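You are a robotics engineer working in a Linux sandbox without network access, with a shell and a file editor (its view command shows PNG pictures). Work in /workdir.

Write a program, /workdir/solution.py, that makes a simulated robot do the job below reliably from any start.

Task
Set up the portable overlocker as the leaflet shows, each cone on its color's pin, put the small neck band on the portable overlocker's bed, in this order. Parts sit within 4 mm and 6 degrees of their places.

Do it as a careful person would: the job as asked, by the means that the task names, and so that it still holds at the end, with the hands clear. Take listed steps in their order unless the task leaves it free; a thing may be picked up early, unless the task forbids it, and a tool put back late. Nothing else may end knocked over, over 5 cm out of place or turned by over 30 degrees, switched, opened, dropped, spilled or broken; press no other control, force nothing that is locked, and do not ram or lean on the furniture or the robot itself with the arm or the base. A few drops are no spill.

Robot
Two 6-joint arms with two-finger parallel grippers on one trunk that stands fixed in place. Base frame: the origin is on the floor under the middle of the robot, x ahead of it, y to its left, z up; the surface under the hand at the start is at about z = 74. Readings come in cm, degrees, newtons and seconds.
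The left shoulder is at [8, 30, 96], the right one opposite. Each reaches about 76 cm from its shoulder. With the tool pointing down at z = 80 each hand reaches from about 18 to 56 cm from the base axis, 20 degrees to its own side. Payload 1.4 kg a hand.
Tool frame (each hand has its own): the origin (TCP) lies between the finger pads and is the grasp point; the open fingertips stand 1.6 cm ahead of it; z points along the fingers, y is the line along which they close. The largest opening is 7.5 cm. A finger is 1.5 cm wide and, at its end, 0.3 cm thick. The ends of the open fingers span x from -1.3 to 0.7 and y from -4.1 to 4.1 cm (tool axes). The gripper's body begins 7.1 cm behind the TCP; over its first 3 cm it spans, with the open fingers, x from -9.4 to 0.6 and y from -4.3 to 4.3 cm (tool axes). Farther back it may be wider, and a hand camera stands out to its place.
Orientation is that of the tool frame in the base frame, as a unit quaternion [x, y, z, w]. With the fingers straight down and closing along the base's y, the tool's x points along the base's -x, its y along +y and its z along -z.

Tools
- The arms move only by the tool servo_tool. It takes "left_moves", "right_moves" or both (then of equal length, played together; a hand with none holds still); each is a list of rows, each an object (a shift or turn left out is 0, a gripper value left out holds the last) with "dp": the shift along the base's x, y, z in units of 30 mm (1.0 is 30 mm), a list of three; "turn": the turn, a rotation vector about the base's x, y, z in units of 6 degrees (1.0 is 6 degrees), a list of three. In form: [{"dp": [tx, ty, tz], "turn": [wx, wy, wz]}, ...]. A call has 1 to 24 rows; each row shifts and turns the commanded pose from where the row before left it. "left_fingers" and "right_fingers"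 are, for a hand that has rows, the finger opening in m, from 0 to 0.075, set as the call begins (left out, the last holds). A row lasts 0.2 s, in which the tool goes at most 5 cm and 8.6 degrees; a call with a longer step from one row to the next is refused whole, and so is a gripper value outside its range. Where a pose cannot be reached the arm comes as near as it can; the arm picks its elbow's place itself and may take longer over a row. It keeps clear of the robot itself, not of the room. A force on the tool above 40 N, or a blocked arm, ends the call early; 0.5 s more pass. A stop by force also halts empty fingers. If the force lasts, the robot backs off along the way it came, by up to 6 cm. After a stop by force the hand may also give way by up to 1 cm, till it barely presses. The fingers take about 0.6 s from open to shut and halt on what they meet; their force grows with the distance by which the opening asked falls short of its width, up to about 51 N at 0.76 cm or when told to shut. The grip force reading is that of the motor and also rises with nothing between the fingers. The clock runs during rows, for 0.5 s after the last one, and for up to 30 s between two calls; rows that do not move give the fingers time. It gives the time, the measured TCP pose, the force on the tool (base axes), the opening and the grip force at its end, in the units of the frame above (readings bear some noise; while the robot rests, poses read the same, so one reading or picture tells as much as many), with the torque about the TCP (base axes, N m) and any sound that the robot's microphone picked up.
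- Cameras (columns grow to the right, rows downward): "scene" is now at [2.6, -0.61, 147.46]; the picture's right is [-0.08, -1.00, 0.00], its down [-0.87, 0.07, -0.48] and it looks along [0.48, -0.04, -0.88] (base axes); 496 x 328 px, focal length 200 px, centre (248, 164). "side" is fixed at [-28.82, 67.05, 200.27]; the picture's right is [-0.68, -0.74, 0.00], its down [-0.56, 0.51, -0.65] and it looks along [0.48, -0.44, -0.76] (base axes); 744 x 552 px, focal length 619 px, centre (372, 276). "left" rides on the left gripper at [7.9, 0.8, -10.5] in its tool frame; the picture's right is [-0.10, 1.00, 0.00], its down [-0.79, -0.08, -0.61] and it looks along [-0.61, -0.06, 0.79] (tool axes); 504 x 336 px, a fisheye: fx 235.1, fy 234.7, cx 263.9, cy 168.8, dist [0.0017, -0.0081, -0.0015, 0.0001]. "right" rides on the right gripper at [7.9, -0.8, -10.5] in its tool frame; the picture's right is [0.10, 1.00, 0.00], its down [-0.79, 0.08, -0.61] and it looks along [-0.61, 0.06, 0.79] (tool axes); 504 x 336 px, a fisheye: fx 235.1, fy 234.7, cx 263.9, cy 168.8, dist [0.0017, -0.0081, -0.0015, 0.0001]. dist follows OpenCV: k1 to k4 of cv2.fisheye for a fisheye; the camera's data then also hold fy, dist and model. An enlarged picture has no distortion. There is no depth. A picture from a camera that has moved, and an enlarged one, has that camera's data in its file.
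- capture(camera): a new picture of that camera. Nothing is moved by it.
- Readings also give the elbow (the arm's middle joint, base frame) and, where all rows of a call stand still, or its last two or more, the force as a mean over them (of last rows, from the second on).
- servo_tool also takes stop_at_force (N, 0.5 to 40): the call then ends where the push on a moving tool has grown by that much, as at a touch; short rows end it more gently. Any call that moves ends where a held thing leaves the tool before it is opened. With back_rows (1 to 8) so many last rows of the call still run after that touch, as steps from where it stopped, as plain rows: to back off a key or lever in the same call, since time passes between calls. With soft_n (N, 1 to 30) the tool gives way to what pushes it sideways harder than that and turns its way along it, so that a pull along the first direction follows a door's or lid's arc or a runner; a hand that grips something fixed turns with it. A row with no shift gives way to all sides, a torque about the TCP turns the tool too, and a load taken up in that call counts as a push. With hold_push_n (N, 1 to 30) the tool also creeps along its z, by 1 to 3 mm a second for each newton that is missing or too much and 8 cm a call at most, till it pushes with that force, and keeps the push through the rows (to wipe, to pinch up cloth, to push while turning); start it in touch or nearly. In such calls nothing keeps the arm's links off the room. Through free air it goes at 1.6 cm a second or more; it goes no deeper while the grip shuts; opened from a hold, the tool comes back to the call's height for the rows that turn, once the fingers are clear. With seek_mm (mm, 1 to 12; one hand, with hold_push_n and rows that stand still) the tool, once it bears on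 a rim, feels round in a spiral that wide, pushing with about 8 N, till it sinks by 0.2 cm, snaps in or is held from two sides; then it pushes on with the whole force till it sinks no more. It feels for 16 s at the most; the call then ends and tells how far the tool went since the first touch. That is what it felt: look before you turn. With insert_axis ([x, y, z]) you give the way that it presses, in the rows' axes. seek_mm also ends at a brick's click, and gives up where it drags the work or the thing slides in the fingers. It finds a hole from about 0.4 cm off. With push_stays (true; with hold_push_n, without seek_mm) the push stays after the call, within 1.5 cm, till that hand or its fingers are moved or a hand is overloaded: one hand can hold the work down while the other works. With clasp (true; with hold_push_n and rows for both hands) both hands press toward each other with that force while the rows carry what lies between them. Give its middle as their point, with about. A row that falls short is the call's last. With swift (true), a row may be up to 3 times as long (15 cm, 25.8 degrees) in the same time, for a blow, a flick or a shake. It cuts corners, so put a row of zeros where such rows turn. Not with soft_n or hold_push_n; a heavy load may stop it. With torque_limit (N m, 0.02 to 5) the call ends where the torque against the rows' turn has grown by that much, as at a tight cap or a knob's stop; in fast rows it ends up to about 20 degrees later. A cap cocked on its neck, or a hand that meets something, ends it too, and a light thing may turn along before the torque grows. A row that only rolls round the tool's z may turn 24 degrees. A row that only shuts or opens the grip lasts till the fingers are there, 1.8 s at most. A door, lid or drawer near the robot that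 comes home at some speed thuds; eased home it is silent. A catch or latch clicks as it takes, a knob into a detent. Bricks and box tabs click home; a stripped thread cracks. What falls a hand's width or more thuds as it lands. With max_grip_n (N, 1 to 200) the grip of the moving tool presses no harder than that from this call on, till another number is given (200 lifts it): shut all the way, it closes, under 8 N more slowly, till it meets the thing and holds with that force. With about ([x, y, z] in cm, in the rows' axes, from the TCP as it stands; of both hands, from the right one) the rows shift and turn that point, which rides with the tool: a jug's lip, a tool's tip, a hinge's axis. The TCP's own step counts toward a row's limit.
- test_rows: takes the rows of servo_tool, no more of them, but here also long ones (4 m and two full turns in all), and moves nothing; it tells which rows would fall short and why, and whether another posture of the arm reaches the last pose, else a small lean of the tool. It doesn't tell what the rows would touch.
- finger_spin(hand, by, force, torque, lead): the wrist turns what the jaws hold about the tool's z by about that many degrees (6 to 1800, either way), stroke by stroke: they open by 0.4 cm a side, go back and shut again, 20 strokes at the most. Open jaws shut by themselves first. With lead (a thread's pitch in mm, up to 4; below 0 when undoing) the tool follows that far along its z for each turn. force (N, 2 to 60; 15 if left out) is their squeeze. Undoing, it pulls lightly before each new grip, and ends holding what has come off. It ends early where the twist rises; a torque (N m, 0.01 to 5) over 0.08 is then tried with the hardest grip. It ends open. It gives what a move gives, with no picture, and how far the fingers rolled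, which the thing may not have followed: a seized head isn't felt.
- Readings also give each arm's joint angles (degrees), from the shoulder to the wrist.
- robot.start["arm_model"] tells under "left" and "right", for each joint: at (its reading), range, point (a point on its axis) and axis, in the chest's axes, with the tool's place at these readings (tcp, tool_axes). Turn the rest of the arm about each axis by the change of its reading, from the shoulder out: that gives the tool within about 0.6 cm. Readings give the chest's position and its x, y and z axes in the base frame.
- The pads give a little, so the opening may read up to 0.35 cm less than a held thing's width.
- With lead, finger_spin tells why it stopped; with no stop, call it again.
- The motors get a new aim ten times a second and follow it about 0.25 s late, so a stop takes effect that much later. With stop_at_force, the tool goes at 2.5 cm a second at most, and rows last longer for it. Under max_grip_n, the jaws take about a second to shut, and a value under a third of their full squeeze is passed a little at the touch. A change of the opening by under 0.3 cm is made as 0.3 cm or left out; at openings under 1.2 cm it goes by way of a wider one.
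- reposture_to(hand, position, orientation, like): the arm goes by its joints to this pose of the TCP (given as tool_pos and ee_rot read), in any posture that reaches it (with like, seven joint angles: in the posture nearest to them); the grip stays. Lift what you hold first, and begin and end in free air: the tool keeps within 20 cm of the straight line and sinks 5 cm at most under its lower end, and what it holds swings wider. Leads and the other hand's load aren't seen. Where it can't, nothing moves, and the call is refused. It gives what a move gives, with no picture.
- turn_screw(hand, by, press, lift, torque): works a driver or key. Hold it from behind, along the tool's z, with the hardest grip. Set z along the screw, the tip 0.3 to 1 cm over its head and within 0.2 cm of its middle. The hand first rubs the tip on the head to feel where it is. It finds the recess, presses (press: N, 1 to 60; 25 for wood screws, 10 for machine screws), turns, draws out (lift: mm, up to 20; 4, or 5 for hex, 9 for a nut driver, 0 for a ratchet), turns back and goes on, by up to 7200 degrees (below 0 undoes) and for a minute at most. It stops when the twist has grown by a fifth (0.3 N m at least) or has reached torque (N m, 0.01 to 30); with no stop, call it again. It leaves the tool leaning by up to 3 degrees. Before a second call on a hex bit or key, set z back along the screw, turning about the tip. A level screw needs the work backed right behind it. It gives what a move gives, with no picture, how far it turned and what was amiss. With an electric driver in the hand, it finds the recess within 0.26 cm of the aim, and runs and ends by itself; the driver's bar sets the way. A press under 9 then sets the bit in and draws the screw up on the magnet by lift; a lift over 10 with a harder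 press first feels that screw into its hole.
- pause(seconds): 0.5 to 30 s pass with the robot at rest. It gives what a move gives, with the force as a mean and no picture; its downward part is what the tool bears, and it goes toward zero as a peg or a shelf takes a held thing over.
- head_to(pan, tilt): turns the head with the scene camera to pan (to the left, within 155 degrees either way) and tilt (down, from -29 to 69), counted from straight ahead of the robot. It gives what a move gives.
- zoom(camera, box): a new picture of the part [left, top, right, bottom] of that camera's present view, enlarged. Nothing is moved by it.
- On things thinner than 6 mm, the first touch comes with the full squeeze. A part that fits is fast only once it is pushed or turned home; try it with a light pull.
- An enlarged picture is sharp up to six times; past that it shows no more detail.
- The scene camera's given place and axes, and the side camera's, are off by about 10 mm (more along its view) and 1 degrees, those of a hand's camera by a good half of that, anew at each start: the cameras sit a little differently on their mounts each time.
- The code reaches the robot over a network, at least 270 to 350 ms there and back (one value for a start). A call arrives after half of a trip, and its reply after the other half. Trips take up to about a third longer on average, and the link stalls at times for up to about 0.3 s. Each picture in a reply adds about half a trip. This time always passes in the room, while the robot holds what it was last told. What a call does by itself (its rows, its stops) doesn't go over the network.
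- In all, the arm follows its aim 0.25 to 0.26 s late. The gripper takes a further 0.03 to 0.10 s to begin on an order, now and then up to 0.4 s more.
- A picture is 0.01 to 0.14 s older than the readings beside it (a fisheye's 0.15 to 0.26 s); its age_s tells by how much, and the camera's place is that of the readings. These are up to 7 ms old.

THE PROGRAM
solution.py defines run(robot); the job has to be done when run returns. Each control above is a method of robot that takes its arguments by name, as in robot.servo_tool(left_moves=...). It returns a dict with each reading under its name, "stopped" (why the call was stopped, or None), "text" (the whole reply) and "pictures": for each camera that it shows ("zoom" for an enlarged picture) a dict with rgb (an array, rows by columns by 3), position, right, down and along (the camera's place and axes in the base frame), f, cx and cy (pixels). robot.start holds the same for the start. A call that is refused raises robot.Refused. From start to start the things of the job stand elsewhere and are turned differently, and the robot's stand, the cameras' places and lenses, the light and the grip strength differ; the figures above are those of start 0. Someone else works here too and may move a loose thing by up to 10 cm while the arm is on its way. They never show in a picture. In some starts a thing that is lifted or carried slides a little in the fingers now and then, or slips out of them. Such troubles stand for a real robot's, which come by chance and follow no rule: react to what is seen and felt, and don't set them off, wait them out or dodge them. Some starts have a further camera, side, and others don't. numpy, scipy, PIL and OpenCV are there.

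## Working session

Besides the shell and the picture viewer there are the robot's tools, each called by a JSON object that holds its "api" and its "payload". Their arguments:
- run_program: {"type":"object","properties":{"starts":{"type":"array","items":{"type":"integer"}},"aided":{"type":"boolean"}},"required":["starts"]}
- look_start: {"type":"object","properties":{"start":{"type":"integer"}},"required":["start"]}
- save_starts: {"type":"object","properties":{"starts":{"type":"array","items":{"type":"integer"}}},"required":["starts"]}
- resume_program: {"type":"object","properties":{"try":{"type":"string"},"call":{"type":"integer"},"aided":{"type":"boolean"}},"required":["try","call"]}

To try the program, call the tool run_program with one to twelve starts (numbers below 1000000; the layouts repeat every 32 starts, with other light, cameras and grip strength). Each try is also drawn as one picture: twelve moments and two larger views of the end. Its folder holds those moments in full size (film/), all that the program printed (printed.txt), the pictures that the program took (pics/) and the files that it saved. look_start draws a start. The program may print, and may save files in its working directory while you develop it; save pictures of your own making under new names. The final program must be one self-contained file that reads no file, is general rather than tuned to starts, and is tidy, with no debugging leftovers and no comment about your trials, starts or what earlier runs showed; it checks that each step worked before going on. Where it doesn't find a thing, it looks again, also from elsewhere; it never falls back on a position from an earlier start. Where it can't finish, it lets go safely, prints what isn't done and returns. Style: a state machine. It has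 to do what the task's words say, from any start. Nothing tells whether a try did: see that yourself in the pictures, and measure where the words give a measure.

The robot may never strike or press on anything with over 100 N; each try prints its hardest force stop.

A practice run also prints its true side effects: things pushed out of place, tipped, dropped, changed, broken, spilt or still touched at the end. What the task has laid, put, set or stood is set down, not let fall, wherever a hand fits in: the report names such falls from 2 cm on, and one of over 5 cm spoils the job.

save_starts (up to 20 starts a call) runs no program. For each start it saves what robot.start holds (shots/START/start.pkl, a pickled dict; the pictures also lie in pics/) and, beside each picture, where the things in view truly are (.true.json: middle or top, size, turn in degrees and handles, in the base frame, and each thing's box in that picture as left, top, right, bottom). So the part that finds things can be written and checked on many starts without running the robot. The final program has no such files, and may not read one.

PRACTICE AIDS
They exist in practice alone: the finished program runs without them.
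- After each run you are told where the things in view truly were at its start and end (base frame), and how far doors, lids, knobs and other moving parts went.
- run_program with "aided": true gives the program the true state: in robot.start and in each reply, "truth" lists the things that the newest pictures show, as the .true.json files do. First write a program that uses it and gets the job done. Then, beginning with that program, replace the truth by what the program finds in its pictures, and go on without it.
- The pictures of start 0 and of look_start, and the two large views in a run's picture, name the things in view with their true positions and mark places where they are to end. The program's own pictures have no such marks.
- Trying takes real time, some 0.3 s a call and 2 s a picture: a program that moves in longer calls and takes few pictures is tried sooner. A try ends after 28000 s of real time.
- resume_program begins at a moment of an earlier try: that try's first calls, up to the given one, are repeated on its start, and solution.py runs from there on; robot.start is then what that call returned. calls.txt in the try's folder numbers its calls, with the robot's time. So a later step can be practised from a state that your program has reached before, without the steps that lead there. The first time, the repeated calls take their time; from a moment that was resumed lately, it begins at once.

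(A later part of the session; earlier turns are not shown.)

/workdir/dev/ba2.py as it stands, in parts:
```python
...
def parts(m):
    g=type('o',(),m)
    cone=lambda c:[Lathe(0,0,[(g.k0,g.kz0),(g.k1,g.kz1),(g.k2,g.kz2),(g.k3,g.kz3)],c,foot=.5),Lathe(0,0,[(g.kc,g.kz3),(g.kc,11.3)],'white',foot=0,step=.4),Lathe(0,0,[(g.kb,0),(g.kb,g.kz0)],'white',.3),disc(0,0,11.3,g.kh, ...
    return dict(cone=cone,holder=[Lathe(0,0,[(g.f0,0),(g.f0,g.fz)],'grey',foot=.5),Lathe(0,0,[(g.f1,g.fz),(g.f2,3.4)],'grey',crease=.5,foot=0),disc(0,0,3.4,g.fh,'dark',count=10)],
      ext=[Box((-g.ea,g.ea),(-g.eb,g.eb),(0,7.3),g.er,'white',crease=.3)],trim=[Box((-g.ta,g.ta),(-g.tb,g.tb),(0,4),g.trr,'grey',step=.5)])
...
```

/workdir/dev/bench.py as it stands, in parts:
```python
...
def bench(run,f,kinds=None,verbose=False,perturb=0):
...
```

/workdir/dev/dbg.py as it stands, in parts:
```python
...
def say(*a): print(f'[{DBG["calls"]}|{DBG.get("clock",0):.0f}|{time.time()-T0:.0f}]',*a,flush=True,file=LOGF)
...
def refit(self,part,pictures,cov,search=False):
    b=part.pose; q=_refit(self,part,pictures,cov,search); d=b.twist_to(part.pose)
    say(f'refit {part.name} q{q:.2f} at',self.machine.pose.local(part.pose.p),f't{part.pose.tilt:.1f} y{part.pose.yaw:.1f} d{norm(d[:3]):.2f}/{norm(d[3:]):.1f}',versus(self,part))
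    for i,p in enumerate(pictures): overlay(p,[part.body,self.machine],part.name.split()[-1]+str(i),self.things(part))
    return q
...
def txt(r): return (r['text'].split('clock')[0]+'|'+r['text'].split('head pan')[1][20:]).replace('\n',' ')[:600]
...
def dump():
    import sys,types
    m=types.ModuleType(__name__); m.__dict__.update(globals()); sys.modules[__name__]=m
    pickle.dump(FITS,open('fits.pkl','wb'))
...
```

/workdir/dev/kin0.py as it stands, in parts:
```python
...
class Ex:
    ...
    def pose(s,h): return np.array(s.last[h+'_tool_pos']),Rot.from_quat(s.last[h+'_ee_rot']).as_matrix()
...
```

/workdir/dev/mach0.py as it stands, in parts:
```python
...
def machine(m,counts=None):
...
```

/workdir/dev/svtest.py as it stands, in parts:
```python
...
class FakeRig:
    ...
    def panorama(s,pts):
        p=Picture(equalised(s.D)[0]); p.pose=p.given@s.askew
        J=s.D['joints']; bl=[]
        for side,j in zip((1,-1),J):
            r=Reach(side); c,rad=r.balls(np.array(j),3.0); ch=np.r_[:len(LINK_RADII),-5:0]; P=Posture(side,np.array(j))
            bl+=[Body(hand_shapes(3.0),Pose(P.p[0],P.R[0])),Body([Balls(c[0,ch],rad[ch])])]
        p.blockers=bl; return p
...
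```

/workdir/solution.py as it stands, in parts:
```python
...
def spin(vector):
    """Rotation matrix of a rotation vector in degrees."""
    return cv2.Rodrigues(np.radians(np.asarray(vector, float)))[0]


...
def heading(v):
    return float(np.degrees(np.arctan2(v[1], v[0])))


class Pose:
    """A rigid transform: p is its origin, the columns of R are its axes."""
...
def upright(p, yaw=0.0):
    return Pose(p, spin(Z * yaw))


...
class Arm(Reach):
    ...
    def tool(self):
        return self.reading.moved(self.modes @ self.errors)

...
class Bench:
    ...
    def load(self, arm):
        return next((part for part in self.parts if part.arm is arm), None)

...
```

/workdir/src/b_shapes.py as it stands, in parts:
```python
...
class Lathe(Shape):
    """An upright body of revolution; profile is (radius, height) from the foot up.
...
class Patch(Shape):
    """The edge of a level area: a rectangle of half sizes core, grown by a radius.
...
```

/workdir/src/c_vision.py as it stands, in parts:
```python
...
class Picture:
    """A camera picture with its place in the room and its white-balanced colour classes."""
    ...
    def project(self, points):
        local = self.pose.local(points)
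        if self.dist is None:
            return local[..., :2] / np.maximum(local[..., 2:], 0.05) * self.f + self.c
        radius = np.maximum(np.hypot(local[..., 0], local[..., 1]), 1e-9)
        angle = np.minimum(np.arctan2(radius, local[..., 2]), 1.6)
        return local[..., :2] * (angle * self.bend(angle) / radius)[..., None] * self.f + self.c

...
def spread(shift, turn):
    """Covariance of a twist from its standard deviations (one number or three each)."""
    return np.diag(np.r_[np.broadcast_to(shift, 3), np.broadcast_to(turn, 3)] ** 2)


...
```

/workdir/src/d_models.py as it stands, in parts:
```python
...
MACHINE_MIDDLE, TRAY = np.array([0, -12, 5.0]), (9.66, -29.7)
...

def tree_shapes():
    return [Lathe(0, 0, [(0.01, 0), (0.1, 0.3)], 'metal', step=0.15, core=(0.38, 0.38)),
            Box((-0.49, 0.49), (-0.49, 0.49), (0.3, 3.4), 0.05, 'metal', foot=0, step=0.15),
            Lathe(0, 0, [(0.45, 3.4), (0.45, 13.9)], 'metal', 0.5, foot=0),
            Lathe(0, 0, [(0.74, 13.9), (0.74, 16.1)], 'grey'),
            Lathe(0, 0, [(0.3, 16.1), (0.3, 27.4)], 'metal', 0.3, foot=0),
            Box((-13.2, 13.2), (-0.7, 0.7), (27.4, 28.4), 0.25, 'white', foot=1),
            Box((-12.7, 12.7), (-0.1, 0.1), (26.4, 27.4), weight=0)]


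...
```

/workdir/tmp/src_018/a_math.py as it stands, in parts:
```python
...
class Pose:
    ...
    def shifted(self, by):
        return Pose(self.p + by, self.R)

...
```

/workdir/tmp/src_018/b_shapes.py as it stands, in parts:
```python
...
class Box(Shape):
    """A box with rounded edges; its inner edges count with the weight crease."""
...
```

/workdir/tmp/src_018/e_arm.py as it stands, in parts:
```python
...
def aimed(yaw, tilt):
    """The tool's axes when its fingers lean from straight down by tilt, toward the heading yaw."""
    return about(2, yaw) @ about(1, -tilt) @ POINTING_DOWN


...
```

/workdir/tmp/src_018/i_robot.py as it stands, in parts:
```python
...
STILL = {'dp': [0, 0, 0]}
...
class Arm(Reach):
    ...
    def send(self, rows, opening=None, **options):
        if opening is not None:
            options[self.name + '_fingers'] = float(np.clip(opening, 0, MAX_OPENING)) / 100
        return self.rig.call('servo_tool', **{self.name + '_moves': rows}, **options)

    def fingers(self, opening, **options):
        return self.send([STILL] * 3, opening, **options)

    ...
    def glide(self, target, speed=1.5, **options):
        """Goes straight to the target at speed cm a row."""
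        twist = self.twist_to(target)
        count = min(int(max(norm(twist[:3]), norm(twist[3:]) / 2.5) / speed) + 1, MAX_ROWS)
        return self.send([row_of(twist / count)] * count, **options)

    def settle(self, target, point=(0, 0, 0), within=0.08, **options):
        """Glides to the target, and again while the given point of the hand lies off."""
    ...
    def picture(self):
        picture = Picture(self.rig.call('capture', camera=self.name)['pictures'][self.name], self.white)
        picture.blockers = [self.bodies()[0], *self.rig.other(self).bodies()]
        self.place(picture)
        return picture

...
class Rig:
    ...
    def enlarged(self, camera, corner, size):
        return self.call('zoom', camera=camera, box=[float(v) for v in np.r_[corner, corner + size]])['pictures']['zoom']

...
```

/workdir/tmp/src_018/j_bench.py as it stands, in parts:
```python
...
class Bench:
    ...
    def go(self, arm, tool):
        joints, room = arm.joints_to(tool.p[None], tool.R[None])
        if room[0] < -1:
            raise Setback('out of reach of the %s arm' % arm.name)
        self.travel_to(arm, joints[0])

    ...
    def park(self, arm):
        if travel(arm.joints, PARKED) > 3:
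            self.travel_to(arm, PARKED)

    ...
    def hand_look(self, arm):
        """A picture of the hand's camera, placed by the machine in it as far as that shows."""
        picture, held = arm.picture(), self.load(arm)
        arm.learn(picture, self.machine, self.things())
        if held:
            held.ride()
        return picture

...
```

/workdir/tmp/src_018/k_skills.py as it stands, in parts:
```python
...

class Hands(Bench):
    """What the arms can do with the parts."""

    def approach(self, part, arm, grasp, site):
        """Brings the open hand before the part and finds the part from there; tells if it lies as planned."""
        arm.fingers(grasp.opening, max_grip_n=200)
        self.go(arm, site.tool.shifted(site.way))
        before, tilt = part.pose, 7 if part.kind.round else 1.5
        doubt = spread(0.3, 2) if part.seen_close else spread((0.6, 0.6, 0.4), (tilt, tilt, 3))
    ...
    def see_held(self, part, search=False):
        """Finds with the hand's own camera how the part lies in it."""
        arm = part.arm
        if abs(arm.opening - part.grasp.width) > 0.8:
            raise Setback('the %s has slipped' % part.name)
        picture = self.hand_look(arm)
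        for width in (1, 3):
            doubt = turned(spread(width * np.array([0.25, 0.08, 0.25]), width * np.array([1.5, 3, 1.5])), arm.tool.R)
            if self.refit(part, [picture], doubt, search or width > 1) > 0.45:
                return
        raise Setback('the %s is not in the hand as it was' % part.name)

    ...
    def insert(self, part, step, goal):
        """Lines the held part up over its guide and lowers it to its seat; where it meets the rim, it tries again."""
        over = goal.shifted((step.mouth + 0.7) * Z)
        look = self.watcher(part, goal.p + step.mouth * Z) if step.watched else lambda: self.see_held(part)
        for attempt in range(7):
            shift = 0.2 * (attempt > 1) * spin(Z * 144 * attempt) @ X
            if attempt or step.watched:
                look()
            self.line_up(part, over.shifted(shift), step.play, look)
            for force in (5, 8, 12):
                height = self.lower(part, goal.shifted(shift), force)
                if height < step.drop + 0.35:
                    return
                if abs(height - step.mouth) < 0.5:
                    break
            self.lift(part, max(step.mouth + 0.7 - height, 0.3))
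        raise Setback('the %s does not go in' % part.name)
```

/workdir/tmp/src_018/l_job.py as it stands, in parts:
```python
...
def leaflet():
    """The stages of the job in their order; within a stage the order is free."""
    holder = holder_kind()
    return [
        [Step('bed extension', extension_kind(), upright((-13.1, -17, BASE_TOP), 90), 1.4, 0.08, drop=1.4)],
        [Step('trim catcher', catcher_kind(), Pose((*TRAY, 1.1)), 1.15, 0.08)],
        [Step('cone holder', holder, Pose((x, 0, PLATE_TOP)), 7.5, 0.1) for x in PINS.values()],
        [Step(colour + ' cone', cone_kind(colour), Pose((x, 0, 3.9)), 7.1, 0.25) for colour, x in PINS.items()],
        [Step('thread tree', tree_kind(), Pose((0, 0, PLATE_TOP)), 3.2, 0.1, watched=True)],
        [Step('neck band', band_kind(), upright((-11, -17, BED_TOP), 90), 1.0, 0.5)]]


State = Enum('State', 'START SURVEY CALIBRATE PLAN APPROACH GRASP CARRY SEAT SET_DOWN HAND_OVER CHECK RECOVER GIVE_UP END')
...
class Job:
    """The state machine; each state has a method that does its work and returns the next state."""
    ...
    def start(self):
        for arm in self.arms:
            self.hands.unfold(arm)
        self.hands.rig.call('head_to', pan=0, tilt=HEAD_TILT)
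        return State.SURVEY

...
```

View /workdir/tmp/a.jpg

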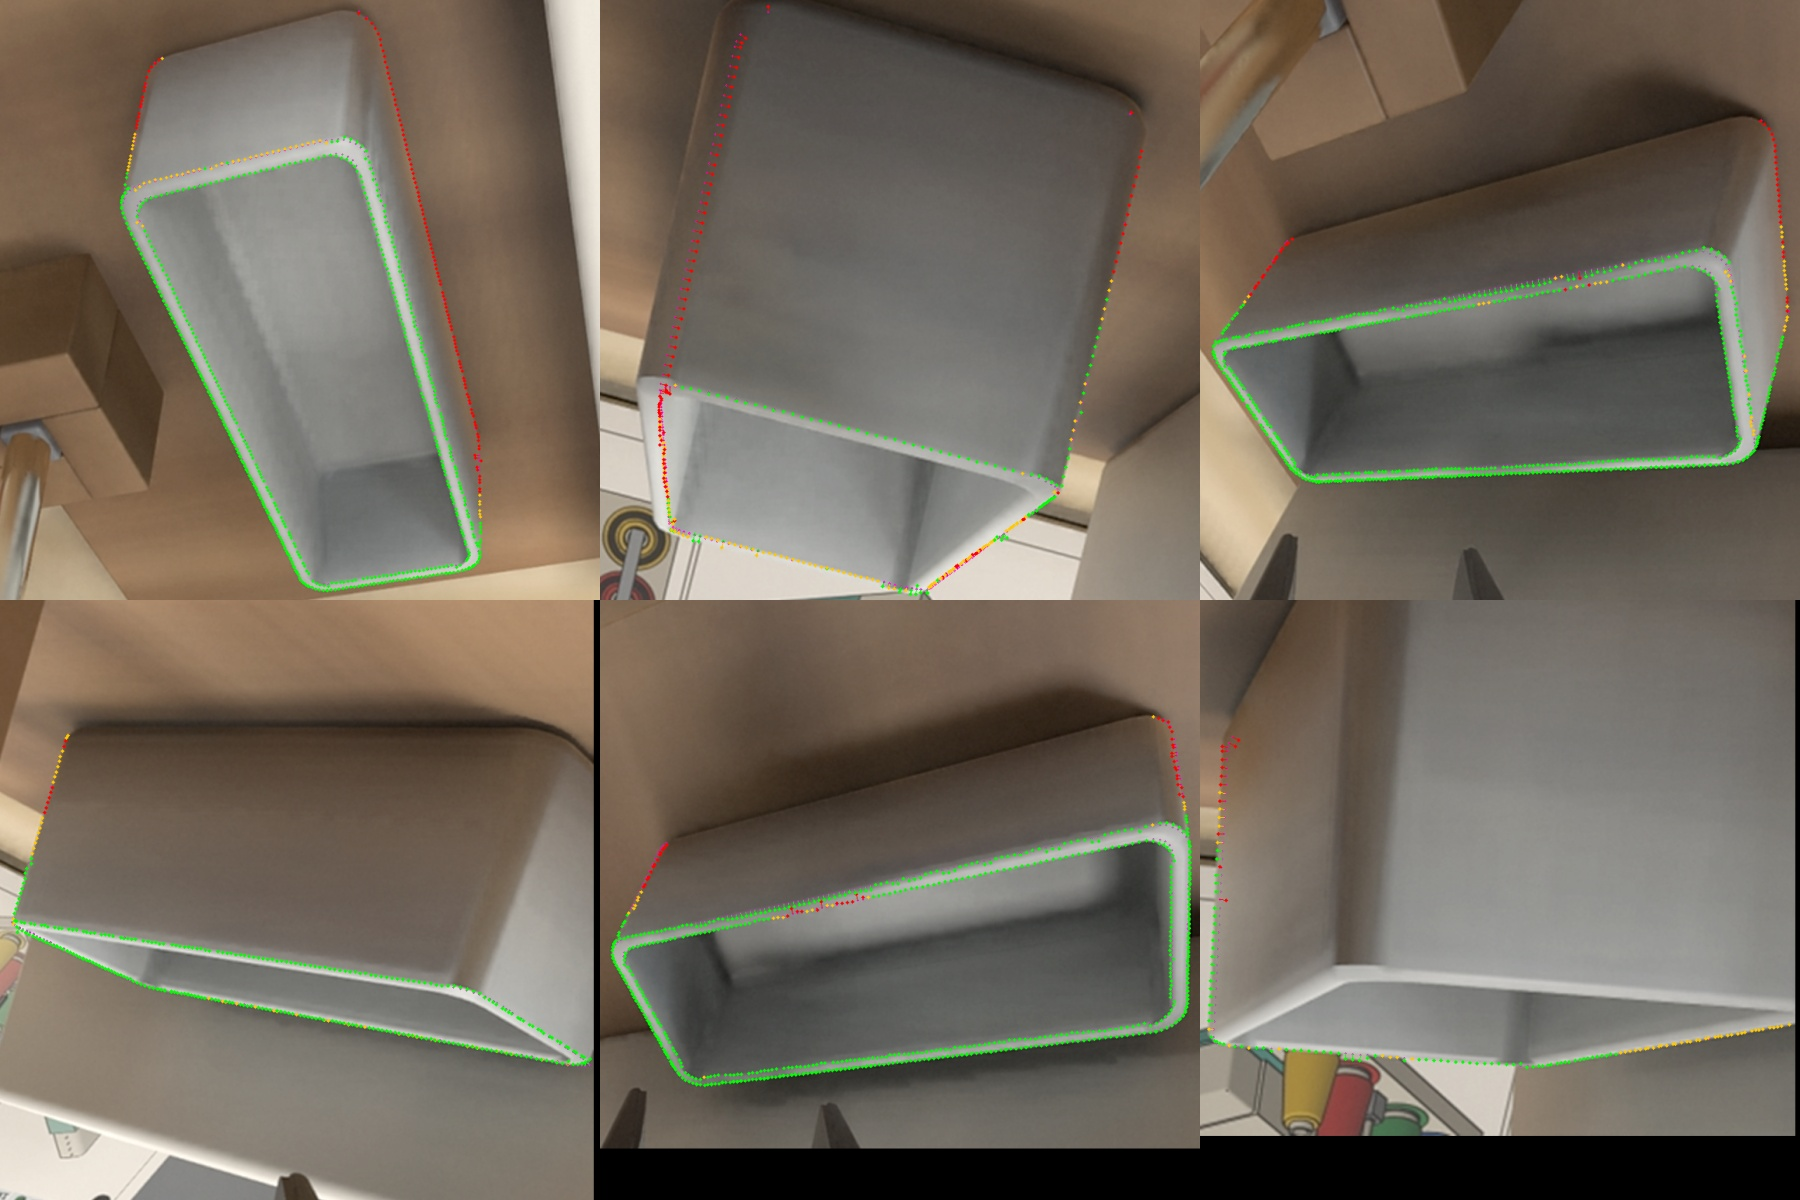

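```bash
cd /workdir && cat > tmp/t.py <<'EOF'
exec(open('/workdir/dev/bench.py').read())
def mk(f,rim):
    def catcher_shapes():
        core=(4.92,1.67); r=.58
        shell=Lathe(0,0,[(r-f,0),(r-.3*f,.3*f),(r,f),(r,4)],'grey',core=core)
        shell.solid=False
        return [shell, Patch(0, 0, 4.01, 0.32, 'lit', 0.7, core, mouth=True), *([Patch(0,0,4.01,.56,'lit',rim,core)] if rim else []),Box((-5.1, 5.1), (-1.85, 1.85), (0, 0.25), weight=0),
            *(Box((-5.2, 5.2), (2.0 * s, 2.25 * s), (0.4, 4), weight=0) for s in (1, -1)),
            *(Box((5.25 * s, 5.5 * s), (-1.95, 1.95), (0.4, 4), weight=0) for s in (1, -1))]
    return catcher_shapes
for f,rim in ((.01,0),(.2,0),(.2,.5),(.3,.5),(.4,.5)):
    catcher_shapes=mk(f,rim); print(f,rim); bench('018',fit_pose,['catcher'],verbose=f==.3)
EOF
python tmp/t.py
```

```text
0.01 0
catcher 18 mean [ 0.32 -0.01  0.07] rms [0.37 0.11 0.12] max 1.10 q 0.75 min 0.53 | was rms 0.36 now 0.41
0.5s
0.2 0
catcher 18 mean [ 0.23 -0.03  0.05] rms [0.3  0.1  0.11] max 0.97 q 0.77 min 0.55 | was rms 0.36 now 0.34
0.5s
0.2 0.5
catcher 18 mean [ 0.24 -0.03  0.04] rms [0.33 0.11 0.12] max 1.09 q 0.77 min 0.55 | was rms 0.36 now 0.37
0.5s
0.3 0.5
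73 catcher True [ 0.94 -0.32 -0.23] q0.63 n61 was [ 0.45 -0.38 -0.21]
75 catcher False [ 0.57 -0.1  -0.2 ] q0.76 n79 was [ 0.39 -0.18 -0.19]
79 catcher True [ 0.25 -0.14 -0.01] q0.54 n42 was [ 0.25 -0.15 -0.05]
81 catcher True [0.2  0.08 0.1 ] q0.84 n67 was [0.38 0.14 0.11]
85 catcher False [ 0.22 -0.01  0.06] q0.72 n57 was [0.39 0.01 0.08]
89 catcher False [0.2  0.06 0.17] q0.83 n65 was [0.4  0.11 0.18]
92 catcher False [0.06 0.   0.12] q0.80 n63 was [0.28 0.06 0.16]
95 catcher False [ 0.08 -0.03  0.13] q0.83 n65 was [0.29 0.04 0.14]
99 catcher False [ 0.16 -0.07  0.12] q0.78 n62 was [ 0.33 -0.03  0.13]
103 catcher False [0.09 0.04 0.08] q0.79 n62 was [0.26 0.08 0.1 ]
106 catcher False [ 0.12 -0.07  0.11] q0.82 n65 was [ 0.32 -0.01  0.14]
110 catcher False [0.   0.   0.02] q0.83 n65 was [0.19 0.06 0.04]
113 catcher False [ 0.08 -0.17  0.11] q0.83 n66 was [ 0.29 -0.11  0.13]
117 catcher False [ 0.08 -0.04  0.07] q0.79 n63 was [0.27 0.01 0.09]
120 catcher False [0.07 0.06 0.11] q0.79 n62 was [0.26 0.12 0.12]
124 catcher False [ 0.07 -0.18  0.05] q0.75 n59 was [ 0.25 -0.13  0.06]
128 catcher False [0.06 0.12 0.06] q0.74 n59 was [0.22 0.17 0.05]
132 catcher True [ 0.2  -0.05 -0.06] q0.83 n61 was [ 0.24 -0.08 -0.03]
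catcher 18 mean [ 0.19 -0.05  0.05] rms [0.29 0.12 0.11] max 1.02 q 0.77 min 0.54 | was rms 0.36 now 0.33
0.5s
0.4 0.5
catcher 18 mean [ 0.16 -0.05  0.03] rms [0.26 0.12 0.1 ] max 0.94 q 0.75 min 0.54 | was rms 0.36 now 0.30
0.5s
```

```bash
cd /workdir && python - <<'EOF'
import re
def sub(f,a,b):
    s=open(f).read(); assert s.count(a)==1,(f,a,s.count(a)); open(f,'w').write(s.replace(a,b))
s=open('src/d_models.py').read()
i,j=s.index('def catcher_shapes'),s.index('def tree_shapes')
s=s[:i]+'''def catcher_shapes():
    core = (4.92, 1.67)
    shell = Lathe(0, 0, [(0.28, 0), (0.49, 0.09), (0.58, 0.3), (0.58, 4)], 'grey', core=core)
    shell.solid = False
    return [shell, Patch(0, 0, 4.01, 0.32, 'lit', 0.7, core, mouth=True), Patch(0, 0, 4.01, 0.56, 'lit', 0.5, core),
            Box((-5.1, 5.1), (-1.85, 1.85), (0, 0.25), weight=0),
            *(Box((-5.2, 5.2), (2.0 * s, 2.25 * s), (0.4, 4), weight=0) for s in (1, -1)),
            *(Box((5.25 * s, 5.5 * s), (-1.95, 1.95), (0.4, 4), weight=0) for s in (1, -1))]


'''+s[j:]
open('src/d_models.py','w').write(s)
sub('src/l_job.py',"Pose((*TRAY, 1.1)), 1.15, 0.08)","Pose((*TRAY, 1.2)), 1.05, 0.08)")
sub('src/k_skills.py',"""            if self.refit(part, [picture], doubt, search or width > 1) > 0.45:
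                return""","""            if self.refit(part, [picture], doubt, search or width > 1) > 0.3:
                return""")
sub('src/k_skills.py',"""        for attempt in range(7):
            shift = 0.2 * (attempt > 1) * spin(Z * 144 * attempt) @ X
""","""        sight_line = upright(0 * Z, heading(part.pose.p - part.arm.tool(part.arm.mount.p)))
        for attempt, shift in enumerate(sight_line(RETRY_SHIFTS)):
""")
sub('src/k_skills.py',"""class Hands(Bench):""","""RETRY_SHIFTS = np.array([(0, 0, 0), (0, 0, 0), (0.18, 0, 0), (-0.18, 0, 0), (0, 0.15, 0), (0, -0.15, 0), (0.35, 0, 0), (-0.35, 0, 0)])


class Hands(Bench):""")
EOF
cat >> dev/dbg.py <<'EOF'
import io,base64
def snapshot(job):
    import sys,types
    m=types.ModuleType(__name__); m.__dict__.update(globals()); sys.modules[__name__]=m
    kinds=[s.kind for s in job.steps]
    class P(pickle.Pickler):
        def persistent_id(s,o):
            if o is job.robot: return 'robot'
            if isinstance(o,Kind): return kinds.index(o)
    with open(f'snap{DBG["calls"]}.pkl','wb') as f: P(f).dump(job.__dict__)
def restore(job,data):
    kinds=[s.kind for s in job.steps]; robot=job.robot
    class U(pickle.Unpickler):
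        def persistent_load(s,k): return robot if k=='robot' else kinds[k]
        def find_class(s,m,n): return globals()[n] if n in globals() and not m.startswith(('numpy','scipy','builtins','copyreg')) else super().find_class(m,n)
    job.__dict__.update(U(io.BytesIO(data)).load())
_plan=Job.plan
def plan(self):
    snapshot(self); return _plan(self)
Job.plan=plan
RESUME=None
_init=Job.__init__
def init(self,robot):
    if RESUME is None: return _init(self,robot)
    class Fake: start=RESUME_START
    _init(self,Fake); self.robot=robot; restore(self,base64.b64decode(RESUME[1])); DBG['calls']=RESUME[0]
    Job.start=lambda self:State.PLAN
Job.__init__=init
EOF
cat > dev/build.py <<'EOF'
import glob,sys,base64,pickle
s=''.join(open(f).read() for f in sorted(glob.glob('/workdir/src/[a-z]_*.py')))
for f in sys.argv[1:]:
    if '@' in f:
        run,call=f.split('@'); d=glob.glob(f'/workdir/runs/{run}*')[0]
        st=pickle.load(open('/workdir/shots/0/start.pkl','rb')); st={k:v for k,v in st.items() if k.startswith(('left','right','pictures'))}
        st['pictures']={k:{**v,'rgb':v['rgb'][:40,:40].copy()} for k,v in st['pictures'].items() if k in('left','right')}
        s+=f'\nRESUME=({call},{base64.b64encode(open(f"{d}/snap{call}.pkl","rb").read())})\nRESUME_START=pickle.loads(base64.b64decode({base64.b64encode(pickle.dumps(st))}))\n'
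    else: s+='\n\n'+open('/workdir/dev/'+f+'.py').read()
open('/workdir/solution.py','w').write(s); compile(s,'solution.py','exec'); print(s.count('\n'),'lines',len(s)//1000,'kB')
EOF
cat > dev/lg <<'EOF'
#!/bin/bash
# usage: lg RUN [grep -v patterns...]
f=$(ls -d /workdir/runs/$1*/ | head -1)log.txt; shift
a=(); for p in "$@"; do a+=(-e "$p"); done
grep -v -e STOPPED -e '== [AGC]' -e '== SEAT' "${a[@]}" $f | sed 's/true tilt/T/; s/cone holder/holder/; s/  */ /g; s/\[ /[/g' | cut -c1-135
EOF
chmod +x dev/lg; python dev/build.py dbg
```

```text
2290 lines 112 kB
```

{"api": "run_program", "payload": {"starts": [0], "aided": true}}

```text
start 0: the program ran to its end; ended at 701 s after 441 calls; force stops 1, the hardest at 43 N; side effects: ps is still touched; picture: runs/021_start0/film.png
truly, at the start (base frame, cm): cone holder middle [27.5, 32.8, 76.5], turned 90.0 degrees; thread cone middle [51.5, 24.0, 80.4], turned 90.0 degrees; cone holder middle [27.5, 24.2, 76.5], turned 90.0 degrees; thread cone middle [42.5, 33.0, 80.4], turned 90.0 degrees; cone holder middle [25.2, 41.8, 75.7], turned 60.0 degrees; thread cone middle [56.0, 32.2, 80.4], turned -167.0 degrees; cone holder middle [34.5, 24.2, 76.5], turned 90.0 degrees; thread cone middle [42.5, 24.0, 80.4], turned 90.0 degrees; thread tree middle [52.1, -41.1, 89.0], turned 4.0 degrees; bed extension middle [51.0, -26.2, 78.4], turned -86.0 degrees; trim catcher middle [51.6, -34.4, 76.8], turned 4.0 degrees; small neck band middle [31.5, -29.3, 74.2], its own corners [[28.0, -37.2, 74.1], [34.6, -37.3, 74.1], [34.9, -37.2, 74.2], [28.3, -37.2, 74.3]], 55% lying open; portable overlocker's bed top [31.7, -3.3, 83.5], turned 0.0 degrees; cone board middle [40.0, 28.5, 75.1], turned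 -90.0 degrees; fittings board middle [51.5, -33.4, 76.0], turned -86.0 degrees; grey cardigan middle [54.5, 50.9, 76.8], its own corners (two of the hem, then the upper outer ends) [[55.3, 58.3, 74.3], [61.5, 43.0, 74.3], [54.4, 45.4, 74.5], [48.8, 51.1, 74.2]], the middle of its top edge [60.3, 53.6, 74.2], 16% lying open
truly, at the end (base frame, cm): cone holder middle [37.5, 13.8, 79.2], turned 25.0 degrees; thread cone middle [30.6, 13.7, 83.5], turned 65.0 degrees; cone holder middle [47.9, 13.7, 79.2], turned 125.0 degrees; thread cone middle [37.5, 13.6, 83.5], turned 65.0 degrees; cone holder middle [30.5, 13.6, 79.2], turned -20.0 degrees; thread cone middle [47.9, 13.8, 83.5], turned 173.0 degrees; cone holder middle [54.9, 13.6, 79.2], turned 81.0 degrees; thread cone middle [55.0, 13.6, 83.5], turned 81.0 degrees; thread tree middle [43.3, 13.7, 91.7], turned 0.0 degrees; bed extension middle [29.5, -3.3, 79.8], turned 0.0 degrees; trim catcher middle [52.4, -16.0, 77.2], turned 0.0 degrees; small neck band middle [31.5, -29.3, 74.2], its own corners [[28.0, -37.2, 74.1], [34.6, -37.3, 74.1], [34.9, -37.2, 74.2], [28.3, -37.2, 74.3]], 55% lying open; portable overlocker's bed top [31.7, -3.3, 83.5], turned 0.0 degrees; portable overlocker middle [43.5, -0.5, 86.7], turned 0.0 degrees; cone board middle [40.0, 28.5, 75.1], turned -90.0 degrees; fittings board middle [51.5, -33.5, 76.0], turned -86.0 degrees
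setback: the neck band did not get over its place
setback: the right arm did not arrive
setback: the neck band did not get over its place
not done: neck band
real 409s, cpu 54s, 441 calls
```

```bash
cd /workdir; dev/lg 021 refit learn mount survey | cut -c1-120; dev/lg 021 | tail -48
```

```text
[0|0|1] == START bed extension
[36|76|50] == PLAN bed extension 2.4 right w5.5 [50.15 -27.39 74.54] 0.2(t20 h4) 2.2(t20 h90) final 
[44|91|56] grip 5.45 of 5.5
[54|113|70] lower F5 h 1.32 [-0. 0.04] [-1.6 -0.3 -0.1]
[65|122|83] == PLAN trim catcher 3.1 right w0.25 [50.88 -35.63 74.47] 1.5(t50 h4) 1.0(t50 h0) final 
[75|149|94] grip 0.23 of 0.25
[96|172|109] lower F5 h 0.11 [0.14 -0.06] [1.4 0.8 0.7]
[107|181|118] == PLAN holder 0.5 left w3.3 [33.43 23.26 74.44] 0.2(t21 h-9) 0.3(t20 h-20) final 
[114|199|125] grip 3.22 of 3.3
[134|226|144] lower F5 h 0.02 [0.03 0.12] [-0.2 0. 1.4]
[145|235|153] == PLAN holder 0.4 left w3.3 [26.38 23.24 74.49] 0.2(t10 h-33) 0.2(t10 h0) final 
[153|255|160] grip 3.27 of 3.3
[162|271|171] lower F5 h -0.00 [-0.03 0.02] [0.3 -0.1 1.1]
[173|280|180] == PLAN holder 0.4 left w3.3 [26.28 31.81 74.65] 0.2(t10 h46) 0.2(t10 h-20) final 
[182|300|187] grip 3.21 of 3.3
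[191|316|197] lower F5 h 0.06 [-0.11 0.05] [-1.4 0.3 1.5]
[202|325|204] == PLAN holder 0.4 left w3.3 [23.81 40.6 74.21] 0.2(t9 h61) 0.2(t10 h-20) final 
[209|344|210] grip 3.12 of 3.3
[218|360|218] lower F5 h -0.04 [0.01 -0.11] [2.9 -0.6 1.5]
[229|369|226] == PLAN blue cone 0.3 left w4.5 [41.39 23.04 74.45] 0.2(t29 h-11) 0.2(t30 h-20) final 
[237|388|232] grip 4.46 of 4.5
[245|399|240] lower F5 h 7.29 [-0.13 -0.14] [-2.4 1.4 -2.4]
[248|402|242] lower F5 h 7.62 [-0.09 -0.09] [-2.5 1.1 -2.1]
[249|406|244] lower F8 h -0.05 [0.11 -0.03] [-3.4 1.3 1.6]
[260|415|250] == PLAN green cone 0.3 left w4.5 [55.11 31.42 74.24] 0.2(t19 h-1) 0.2(t20 h-20) final 
[267|432|255] grip 4.56 of 4.5
[276|448|264] lower F5 h -0.03 [0.06 0.16] [1.2 -0.1 -0.1]
[287|457|270] == PLAN red cone 0.3 left w4.5 [41.52 32.2 74.22] 0.2(t19 h4) 0.2(t20 h-20) final 
[294|474|275] grip 4.55 of 4.5
[301|487|284] lower F5 h -0.05 [0.11 -0.18] [-0.4 1.5 0.9]
[312|496|292] == PLAN yellow cone 0.3 left w4.5 [50.4 23.05 74.6 ] 0.2(t19 h-6) 0.2(t20 h-30) final 
[320|514|298] grip 4.56 of 4.5
[327|528|307] lower F5 h -0.01 [0.16 0.02] [-0.7 0.4 0.7]
[338|537|319] == PLAN thread tree 3.3 right w0.9 [50.74 -42.1 75.16] 2.3(t63 h47) 0.5(t62 h40) final 
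[346|560|326] grip 1.25 of 0.9
[362|588|345] lower F5 h -0.05 [0.21 0.17] [1. 1.5 1.7]
[374|603|354] == PLAN neck band 2.7 right w0.6 [29.91 -29.48 75.69] 0.5(t2 h42) 2.2(t0 h0) final 
[377|613|357] == PLAN neck band 2.7 right w0.6 [30.51 -30.66 74.8 ] 0.5(t2 h-10) 2.2(t0 h0) final 
[384|624|362] grip 0.0 of 0.6
[397|641|372] lower F5 h 2.51 [0.09 0.16] [-2.9 -2.6 0.1]
[398|642|373] lower F8 h 2.54 [0.1 0.12] [-1.6 -1.7 0.2]
[399|644|374] lower F12 h 2.57 [0.01 0.08] [-2.6 -2.1 1.2]
[407|651|381] !! SETBACK the neck band did not get over its place
[407|651|381] == RECOVER neck band
[410|660|386] !! SETBACK the right arm did not arrive
[410|660|386] == RECOVER neck band
[420|664|392] == PLAN neck band 2.8 right w0.6 [30.24 -29.87 74.62] 0.6(t0 h-14) 2.2(t0 h0) final 
[428|685|398] grip 0.0 of 0.6
[441|701|409] !! SETBACK the neck band did not get over its place
[361|584|343] refit thread tree q0.73 at [-0.03 0. 7.25] t0.2 y-0.0 d0.07/0.2 err [-0. 0.06 -0.05] T 0 yaw 0.0
[362|588|345] lower F5 h -0.05 [0.21 0.17] [1. 1.5 1.7]
[365|592|347] refit thread tree q0.71 at [0.22 0.24 3.47] t1.6 y0.1 d0.08/1.2 err [-0.21 -0.14 -0.04] T 2 yaw 0.0
[374|603|354] survey M [41.53 12.67 74. ] 0.1 lost [] heaps 3
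[374|603|354] == PLAN neck band 2.7 right w0.6 [29.91 -29.48 75.69] 0.5(t2 h42) 2.2(t0 h0) final 
[377|613|357] refit neck band q0.78 at [-11.12 -43.31 0.8 ] t1.7 y89.6 d1.60/2.1 err [0.08 -0.31 0.71] T None yaw None
[377|613|357] == PLAN neck band 2.7 right w0.6 [30.51 -30.66 74.8 ] 0.5(t2 h-10) 2.2(t0 h0) final 
[380|617|359] learn right q0.44 n31 [0. 0. 0. 0. 0. 0.]
[380|617|359] refit neck band q0.83 at [-11.1 -43.09 0.58] t3.2 y89.6 d0.31/2.7 err [0.1 -0.09 0.49] T None yaw None
[382|619|360] refit neck band q0.79 at [-11.14 -42.93 0.48] t2.9 y90.1 d0.19/0.7 err [0.06 0.07 0.39] T None yaw None
[384|624|362] grip 0.0 of 0.6
[386|627|364] learn right q0.48 n29 [0. 0. 0. 0. 0. 0.]
[386|627|364] refit neck band q0.15 at [-11.08 -42.92 6.17] t2.9 y90.1 d0.00/0.0 err [0.12 0.09 6.08] T None yaw None
[386|627|364] refit neck band q0.42 at [-11.65 -42.73 5.57] t1.5 y89.4 d0.85/2.0 err [-0.45 0.27 5.48] T None yaw None
[388|632|366] refit neck band q0.38 at [-11.09 -16.85 12.9 ] t0.8 y90.2 d0.36/0.8 err [0.11 26.15 12.81] T None yaw None
[390|634|367] refit neck band q0.00 at [-11.04 -17.12 11.16] t0.1 y89.9 d0.00/0.0 err [0.16 25.88 11.07] T None yaw None
[390|634|367] refit neck band q0.56 at [-11.28 -18. 12.14] t2.1 y89.2 d1.34/2.3 err [-0.08 24.99 12.05] T None yaw None
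[392|636|368] refit neck band q0.00 at [-10.87 -16.98 11.27] t0.6 y90.3 d0.00/0.0 err [0.33 26.02 11.18] T None yaw None
[392|636|368] refit neck band q0.55 at [-11.09 -17.54 12.27] t2.3 y90.7 d1.17/2.6 err [0.12 25.46 12.18] T None yaw None
[394|637|369] refit neck band q0.00 at [-11.15 -17.04 11.09] t0.4 y90.2 d0.00/0.0 err [0.05 25.96 11. ] T None yaw None
[394|637|369] refit neck band q0.54 at [-11.31 -17.02 11.71] t1.1 y90.2 d0.64/1.0 err [-0.11 25.98 11.62] T None yaw None
[396|639|371] refit neck band q0.52 at [-11.18 -16.89 11.97] t0.9 y89.8 d0.45/0.7 err [0.02 26.11 11.88] T None yaw None
[397|641|372] lower F5 h 2.51 [0.09 0.16] [-2.9 -2.6 0.1]
[398|642|373] lower F8 h 2.54 [0.1 0.12] [-1.6 -1.7 0.2]
[399|644|374] lower F12 h 2.57 [0.01 0.08] [-2.6 -2.1 1.2]
[401|645|375] refit neck band q0.52 at [-11.04 -16.86 12.52] t0.2 y89.8 d0.26/0.4 err [0.16 26.14 12.43] T None yaw None
[405|648|378] learn right q0.34 n31 [0. 0. 0. 0. 0. 0.]
[405|648|379] refit neck band q0.51 at [-11.29 -17.2 11.56] t1.4 y89.9 d0.18/0.7 err [-0.09 25.81 11.47] T None yaw None
[407|651|381] !! SETBACK the neck band did not get over its place
[407|651|381] == RECOVER neck band
[410|660|386] !! SETBACK the right arm did not arrive
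[410|660|386] == RECOVER neck band
[420|664|391] survey M [41.53 12.67 74. ] 0.1 lost [] heaps 3
[420|664|392] == PLAN neck band 2.8 right w0.6 [30.24 -29.87 74.62] 0.6(t0 h-14) 2.2(t0 h0) final 
[423|676|394] refit neck band q0.83 at [-11.18 -42.97 0.46] t2.6 y89.8 d0.52/2.4 err [0.02 0.04 0.37] T None yaw None
[425|678|396] learn right q0.49 n17 [0. 0. 0. 0. 0. 0.]
[425|678|396] refit neck band q0.75 at [-11.14 -43.04 0.4 ] t2.9 y90.0 d0.10/0.4 err [0.06 -0.03 0.31] T None yaw None
[428|685|398] grip 0.0 of 0.6
[430|687|400] refit neck band q0.14 at [-11.18 -43.06 6.12] t2.9 y89.8 d0.00/0.0 err [0.02 -0.05 6.03] T None yaw None
[430|687|400] refit neck band q0.42 at [-11.69 -42.75 5.56] t2.5 y90.0 d0.81/5.3 err [-0.49 0.24 5.47] T None yaw None
[432|692|402] refit neck band q0.38 at [-11.13 -16.78 13.16] t0.9 y89.8 d0.41/0.8 err [0.07 26.22 13.07] T None yaw None
[434|694|403] refit neck band q0.00 at [-11.1 -17.15 11.29] t0.5 y90.1 d0.00/0.0 err [0.1 25.85 11.2 ] T None yaw None
[434|694|403] refit neck band q0.59 at [-11.36 -17.8 12.25] t1.9 y90.4 d1.18/1.5 err [-0.15 25.2 12.16] T None yaw None
[436|696|404] refit neck band q0.00 at [-10.93 -17.09 11.17] t0.2 y90.2 d0.00/0.0 err [0.27 25.91 11.08] T None yaw None
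[436|696|404] refit neck band q0.57 at [-11.23 -17.65 12.31] t1.1 y90.0 d1.31/1.3 err [-0.03 25.35 12.22] T None yaw None
[438|698|406] refit neck band q0.00 at [-10.96 -17.09 11.26] t0.2 y90.3 d0.00/0.0 err [0.24 25.91 11.17] T None yaw None
[438|698|406] refit neck band q0.56 at [-11.19 -17.39 12.11] t2.0 y90.7 d0.94/1.9 err [0.01 25.61 12.02] T None yaw None
[441|701|409] !! SETBACK the neck band did not get over its place
```

View /workdir/runs/021_start0/film.png

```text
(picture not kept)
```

```bash
cd /workdir && grep -n -e STOPPED -e SOUND runs/021_start0/log.txt | cut -c1-200 | tail -12; sed -n '397,412p' runs/021_start0/calls.txt | cut -c1-200; ls runs/021_start0 | grep -v '^o0' | head -40; dev/lg 021 | grep -A16 'PLAN thread'
```

```text
58:[96|172|109] STOPPED stopped in row 5 (right hand): the force on the tool changed by as much as was asked; the commanded pose now l
79:[134|226|144] STOPPED stopped in row 20 (left hand): the force on the tool changed by as much as was asked; the commanded pose now l
95:[162|271|171] STOPPED stopped in row 19 (left hand): the force on the tool changed by as much as was asked; the commanded pose now l
126:[218|360|218] STOPPED stopped in row 19 (left hand): the force on the tool changed by as much as was asked; the commanded pose now l
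142:[245|399|240] STOPPED stopped in row 2 (left hand): the force on the tool changed by as much as was asked; the commanded pose now li
145:[248|402|242] STOPPED stopped in row 2 (left hand): the force on the tool changed by as much as was asked; the commanded pose now li
177:[301|487|284] STOPPED stopped in row 18 (left hand): the force on the tool changed by as much as was asked; the commanded pose now l
193:[327|528|307] STOPPED stopped in row 19 (left hand): the force on the tool changed by as much as was asked; the commanded pose now l
237:[397|641|372] STOPPED stopped in row 2 (right hand): the force on the tool changed by as much as was asked; the commanded pose now l
239:[398|642|373] STOPPED stopped in row 3 (right hand): the force on the tool changed by as much as was asked; the commanded pose now l
241:[399|644|374] STOPPED stopped in row 3 (right hand): the force on the tool changed by as much as was asked; the commanded pose now l
246:[407|651|381] STOPPED stopped in row 1 (right hand): the force on the tool passed its limit at 43 N (the readings are from after the
397 641.0 s servo_tool
398 642.4 s servo_tool
399 643.8 s servo_tool
400 644.8 s servo_tool
401 645.1 s capture
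402 646.4 s servo_tool
403 647.5 s servo_tool
404 648.5 s servo_tool
405 648.8 s capture
406 650.1 s servo_tool
407 651.3 s servo_tool
408 652.9 s servo_tool
409 654.7 s servo_tool
410 660.1 s servo_tool
411 661.5 s servo_tool
412 663.1 s servo_tool
calls.txt
film
film.png
fits.pkl
log.txt
pics
printed.txt
snap107.pkl
snap145.pkl
snap173.pkl
snap202.pkl
snap229.pkl
snap260.pkl
snap287.pkl
snap312.pkl
snap338.pkl
snap36.pkl
snap374.pkl
snap377.pkl
snap420.pkl
snap65.pkl
solution.py
[338|537|319] == PLAN thread tree 3.3 right w0.9 [50.74 -42.1 75.16] 2.3(t63 h47) 0.5(t62 h40) final 
[341|552|323] refit thread tree q0.79 at [9.41 -55.33 0.9 ] t1.2 y5.8 d0.68/0.4 err [0.05 -0.2 0.1 ] T 1 yaw 6.0
[344|556|325] refit thread tree q0.68 at [9.36 -55.31 0.98] t1.0 y5.8 d0.09/0.3 err [-0.05 -0.13 0.17] T 1 yaw 6.0
[346|560|326] grip 1.25 of 0.9
[348|562|328] refit thread tree q0.94 at [9.61 -55.28 6.12] t1.7 y5.5 d0.36/1.2 err [-0.06 -0.11 0.22] T 2 yaw 6.0
[351|574|334] refit thread tree q0.79 at [-0.1 -0.26 8.77] t0.7 y0.2 d0.06/0.2 err [0.08 0.01 0.07] T 1 yaw 1.0
[355|579|339] refit thread tree q0.83 at [-0.29 -0.49 8.62] t1.5 y0.5 d0.34/1.1 err [0.03 -0.03 0.01] T 1 yaw 1.0
[361|584|343] refit thread tree q0.73 at [-0.03 0. 7.25] t0.2 y-0.0 d0.07/0.2 err [-0. 0.06 -0.05] T 0 yaw 0.0
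[362|588|345] lower F5 h -0.05 [0.21 0.17] [1. 1.5 1.7]
[365|592|347] refit thread tree q0.71 at [0.22 0.24 3.47] t1.6 y0.1 d0.08/1.2 err [-0.21 -0.14 -0.04] T 2 yaw 0.0
[374|603|354] survey M [41.53 12.67 74. ] 0.1 lost [] heaps 3
[374|603|354] == PLAN neck band 2.7 right w0.6 [29.91 -29.48 75.69] 0.5(t2 h42) 2.2(t0 h0) final 
[377|613|357] refit neck band q0.78 at [-11.12 -43.31 0.8 ] t1.7 y89.6 d1.60/2.1 err [0.08 -0.31 0.71] T None yaw None
[377|613|357] == PLAN neck band 2.7 right w0.6 [30.51 -30.66 74.8 ] 0.5(t2 h-10) 2.2(t0 h0) final 
[380|617|359] learn right q0.44 n31 [0. 0. 0. 0. 0. 0.]
[380|617|359] refit neck band q0.83 at [-11.1 -43.09 0.58] t3.2 y89.6 d0.31/2.7 err [0.1 -0.09 0.49] T None yaw None
[382|619|360] refit neck band q0.79 at [-11.14 -42.93 0.48] t2.9 y90.1 d0.19/0.7 err [0.06 0.07 0.39] T None yaw None
```

```bash
cd /workdir && cat > dev/x10.py <<'EOF'
def run(robot):
    job=Job(robot); h=job.hands; arm=job.arms[1]; other=job.arms[0]; part=h.parts[-1]; N=[0]
    def shot(tag,point,half=45):
        d=h.rig.call('capture',camera='side')['pictures']['side']; u=Picture(d).project(np.array(point,float))
        z=h.rig.enlarged('side',u-half,np.array([2*half,2*half])); N[0]+=1
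        cv2.imwrite(f's{N[0]:02d}_{tag}.png',np.array(z['rgb'])[...,::-1])
        say(tag,arm.tool.p,arm.opening,arm.force,[(t['centre'],t['size'],t.get('corners')) for t in DBG['truth'] if 'band' in t['name'] and 'centre' in t])
    part.pose=upright((30.4,-30.4,74),90)
    A=0
    R=aimed(90,0)
    tool=Pose(part.pose.p+A*Y+(1.6+7)*Z,R)
    arm.fingers(7.5,max_grip_n=200); h.go(arm,tool)
    h.refit(part,[h.hand_look(arm)],spread((.6,.6,.1),(.3,.3,3)),True)
    R=aimed(part.pose.yaw,0); tool=Pose(part.pose.p+A*Y+(1.6+.8)*Z,R)
    arm.settle(tool,within=.1); shot('over',part.pose.p)
    r=arm.glide(tool.shifted(-1.5*Z),.3,stop_at_force=5); shot('touch',part.pose.p)
    r=arm.send([STILL]*5,0,hold_push_n=3); say(txt(r)); shot('pinch',part.pose.p)
    for k in range(3):
        arm.glide(arm.tool.shifted(4*Z),1); shot('up',part.pose.p+4*Z); arm.picture()
    goal=h.machine.pose@job.steps[-1].seat
    t=Pose(goal.p+13*Z,aimed(90,0)); h.go(arm,t); shot('above',goal.p+4*Z); arm.picture()
    for k in range(3):
        arm.glide(arm.tool.shifted(-3*Z),1); shot('down',goal.p+4*Z)
    arm.glide(Pose(goal.p+2.0*Z,t.R),.5,stop_at_force=5); shot('low',goal.p+2*Z)
    arm.fingers(7.5); shot('open',goal.p+2*Z)
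    arm.glide(arm.tool.shifted(8*Z)); arm.picture(); h.park(arm); shot('end',goal.p+2*Z)
    h.rig.panorama(goal.p+np.array([(9,12,0),(-9,-12,0)]))
    say([t for t in DBG['truth'] if 'band' in t['name']])
EOF
python dev/build.py dbg x10 021@374
```

```text
2323 lines 4038 kB
```

{"api": "resume_program", "payload": {"try": "021_start0", "call": 374, "aided": true}}

```text
start 0: the program crashed; ended at 616 s after 6 calls; force stops 0; side effects: none; picture: runs/022_start0/film.png
truly, at the start (base frame, cm): cone holder middle [27.5, 32.8, 76.5], turned 90.0 degrees; thread cone middle [51.5, 24.0, 80.4], turned 90.0 degrees; cone holder middle [27.5, 24.2, 76.5], turned 90.0 degrees; thread cone middle [42.5, 33.0, 80.4], turned 90.0 degrees; cone holder middle [25.2, 41.8, 75.7], turned 60.0 degrees; thread cone middle [56.0, 32.2, 80.4], turned -167.0 degrees; cone holder middle [34.5, 24.2, 76.5], turned 90.0 degrees; thread cone middle [42.5, 24.0, 80.4], turned 90.0 degrees; thread tree middle [52.1, -41.1, 89.0], turned 4.0 degrees; bed extension middle [51.0, -26.2, 78.4], turned -86.0 degrees; trim catcher middle [51.6, -34.4, 76.8], turned 4.0 degrees; small neck band middle [31.5, -29.3, 74.2], its own corners [[28.0, -37.2, 74.1], [34.6, -37.3, 74.1], [34.9, -37.2, 74.2], [28.3, -37.2, 74.3]], 55% lying open; portable overlocker's bed top [31.7, -3.3, 83.5], turned 0.0 degrees; cone board middle [40.0, 28.5, 75.1], turned -90.0 degrees; fittings board middle [51.5, -33.4, 76.0], turned -86.0 degrees; grey cardigan middle [54.5, 50.9, 76.8], its own corners (two of the hem, then the upper outer ends) [[55.3, 58.3, 74.3], [61.5, 43.0, 74.3], [54.4, 45.4, 74.5], [48.8, 51.1, 74.2]], the middle of its top edge [60.3, 53.6, 74.2],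 16% lying open
truly, at the end (base frame, cm): cone holder middle [37.5, 13.8, 79.2], turned 25.0 degrees; thread cone middle [30.6, 13.7, 83.5], turned 65.0 degrees; cone holder middle [47.9, 13.7, 79.2], turned 125.0 degrees; thread cone middle [37.5, 13.6, 83.5], turned 65.0 degrees; cone holder middle [30.5, 13.6, 79.2], turned -20.0 degrees; thread cone middle [47.9, 13.8, 83.5], turned 173.0 degrees; cone holder middle [54.9, 13.6, 79.2], turned 81.0 degrees; thread cone middle [55.0, 13.6, 83.5], turned 81.0 degrees; thread tree middle [43.2, 13.7, 91.7], turned 0.0 degrees; bed extension middle [29.5, -3.3, 79.8], turned 0.0 degrees; trim catcher middle [52.4, -16.0, 77.2], turned 0.0 degrees; small neck band middle [31.5, -29.3, 74.2], its own corners [[28.0, -37.2, 74.1], [34.6, -37.3, 74.1], [34.9, -37.2, 74.2], [28.3, -37.2, 74.3]], 55% lying open; portable overlocker's bed top [31.7, -3.3, 83.5], turned 0.0 degrees; fittings board middle [51.5, -33.5, 76.0], turned -86.0 degrees; orange shorts middle [52.5, -54.5, 78.2], its own corners (two of the hem, then the upper outer ends) [[47.7, -51.7, 74.1], [51.1, -60.1, 74.1], [56.3, -56.9, 74.4], [56.2, -52.0, 74.1]], the middle of its top edge [59.9, -52.5, 74.2], 19% lying open; portable overlocker middle [43.5, -0.5, 86.7], turned 0.0 degrees
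Traceback (most recent call last):
  File "solution.py", line 2307, in run
    arm.settle(tool,within=.1); shot('over',part.pose.p)
                                ~~~~^^^^^^^^^^^^^^^^^^^^
  File "solution.py", line 2299, in shot
    say(tag,arm.tool.p,arm.opening,arm.force,[(t['centre'],t['size'],t.get('corners')) for t in DBG['truth'] if 'band' in t['name'] and 'centre' in t])
                                                           ~^^^^^^^^
KeyError: 'size'
```

```bash
cd /workdir && sed -i "s/\[(t\['centre'\],t\['size'\],t.get('corners')) for t in DBG\['truth'\] if 'band' in t\['name'\] and 'centre' in t\]/[{k:v for k,v in t.items() if k not in('name','box')} for t in DBG['truth'] if 'band' in t['name']]/" dev/x10.py && python dev/build.py dbg x10 021@374
```

```text
2323 lines 4038 kB
```

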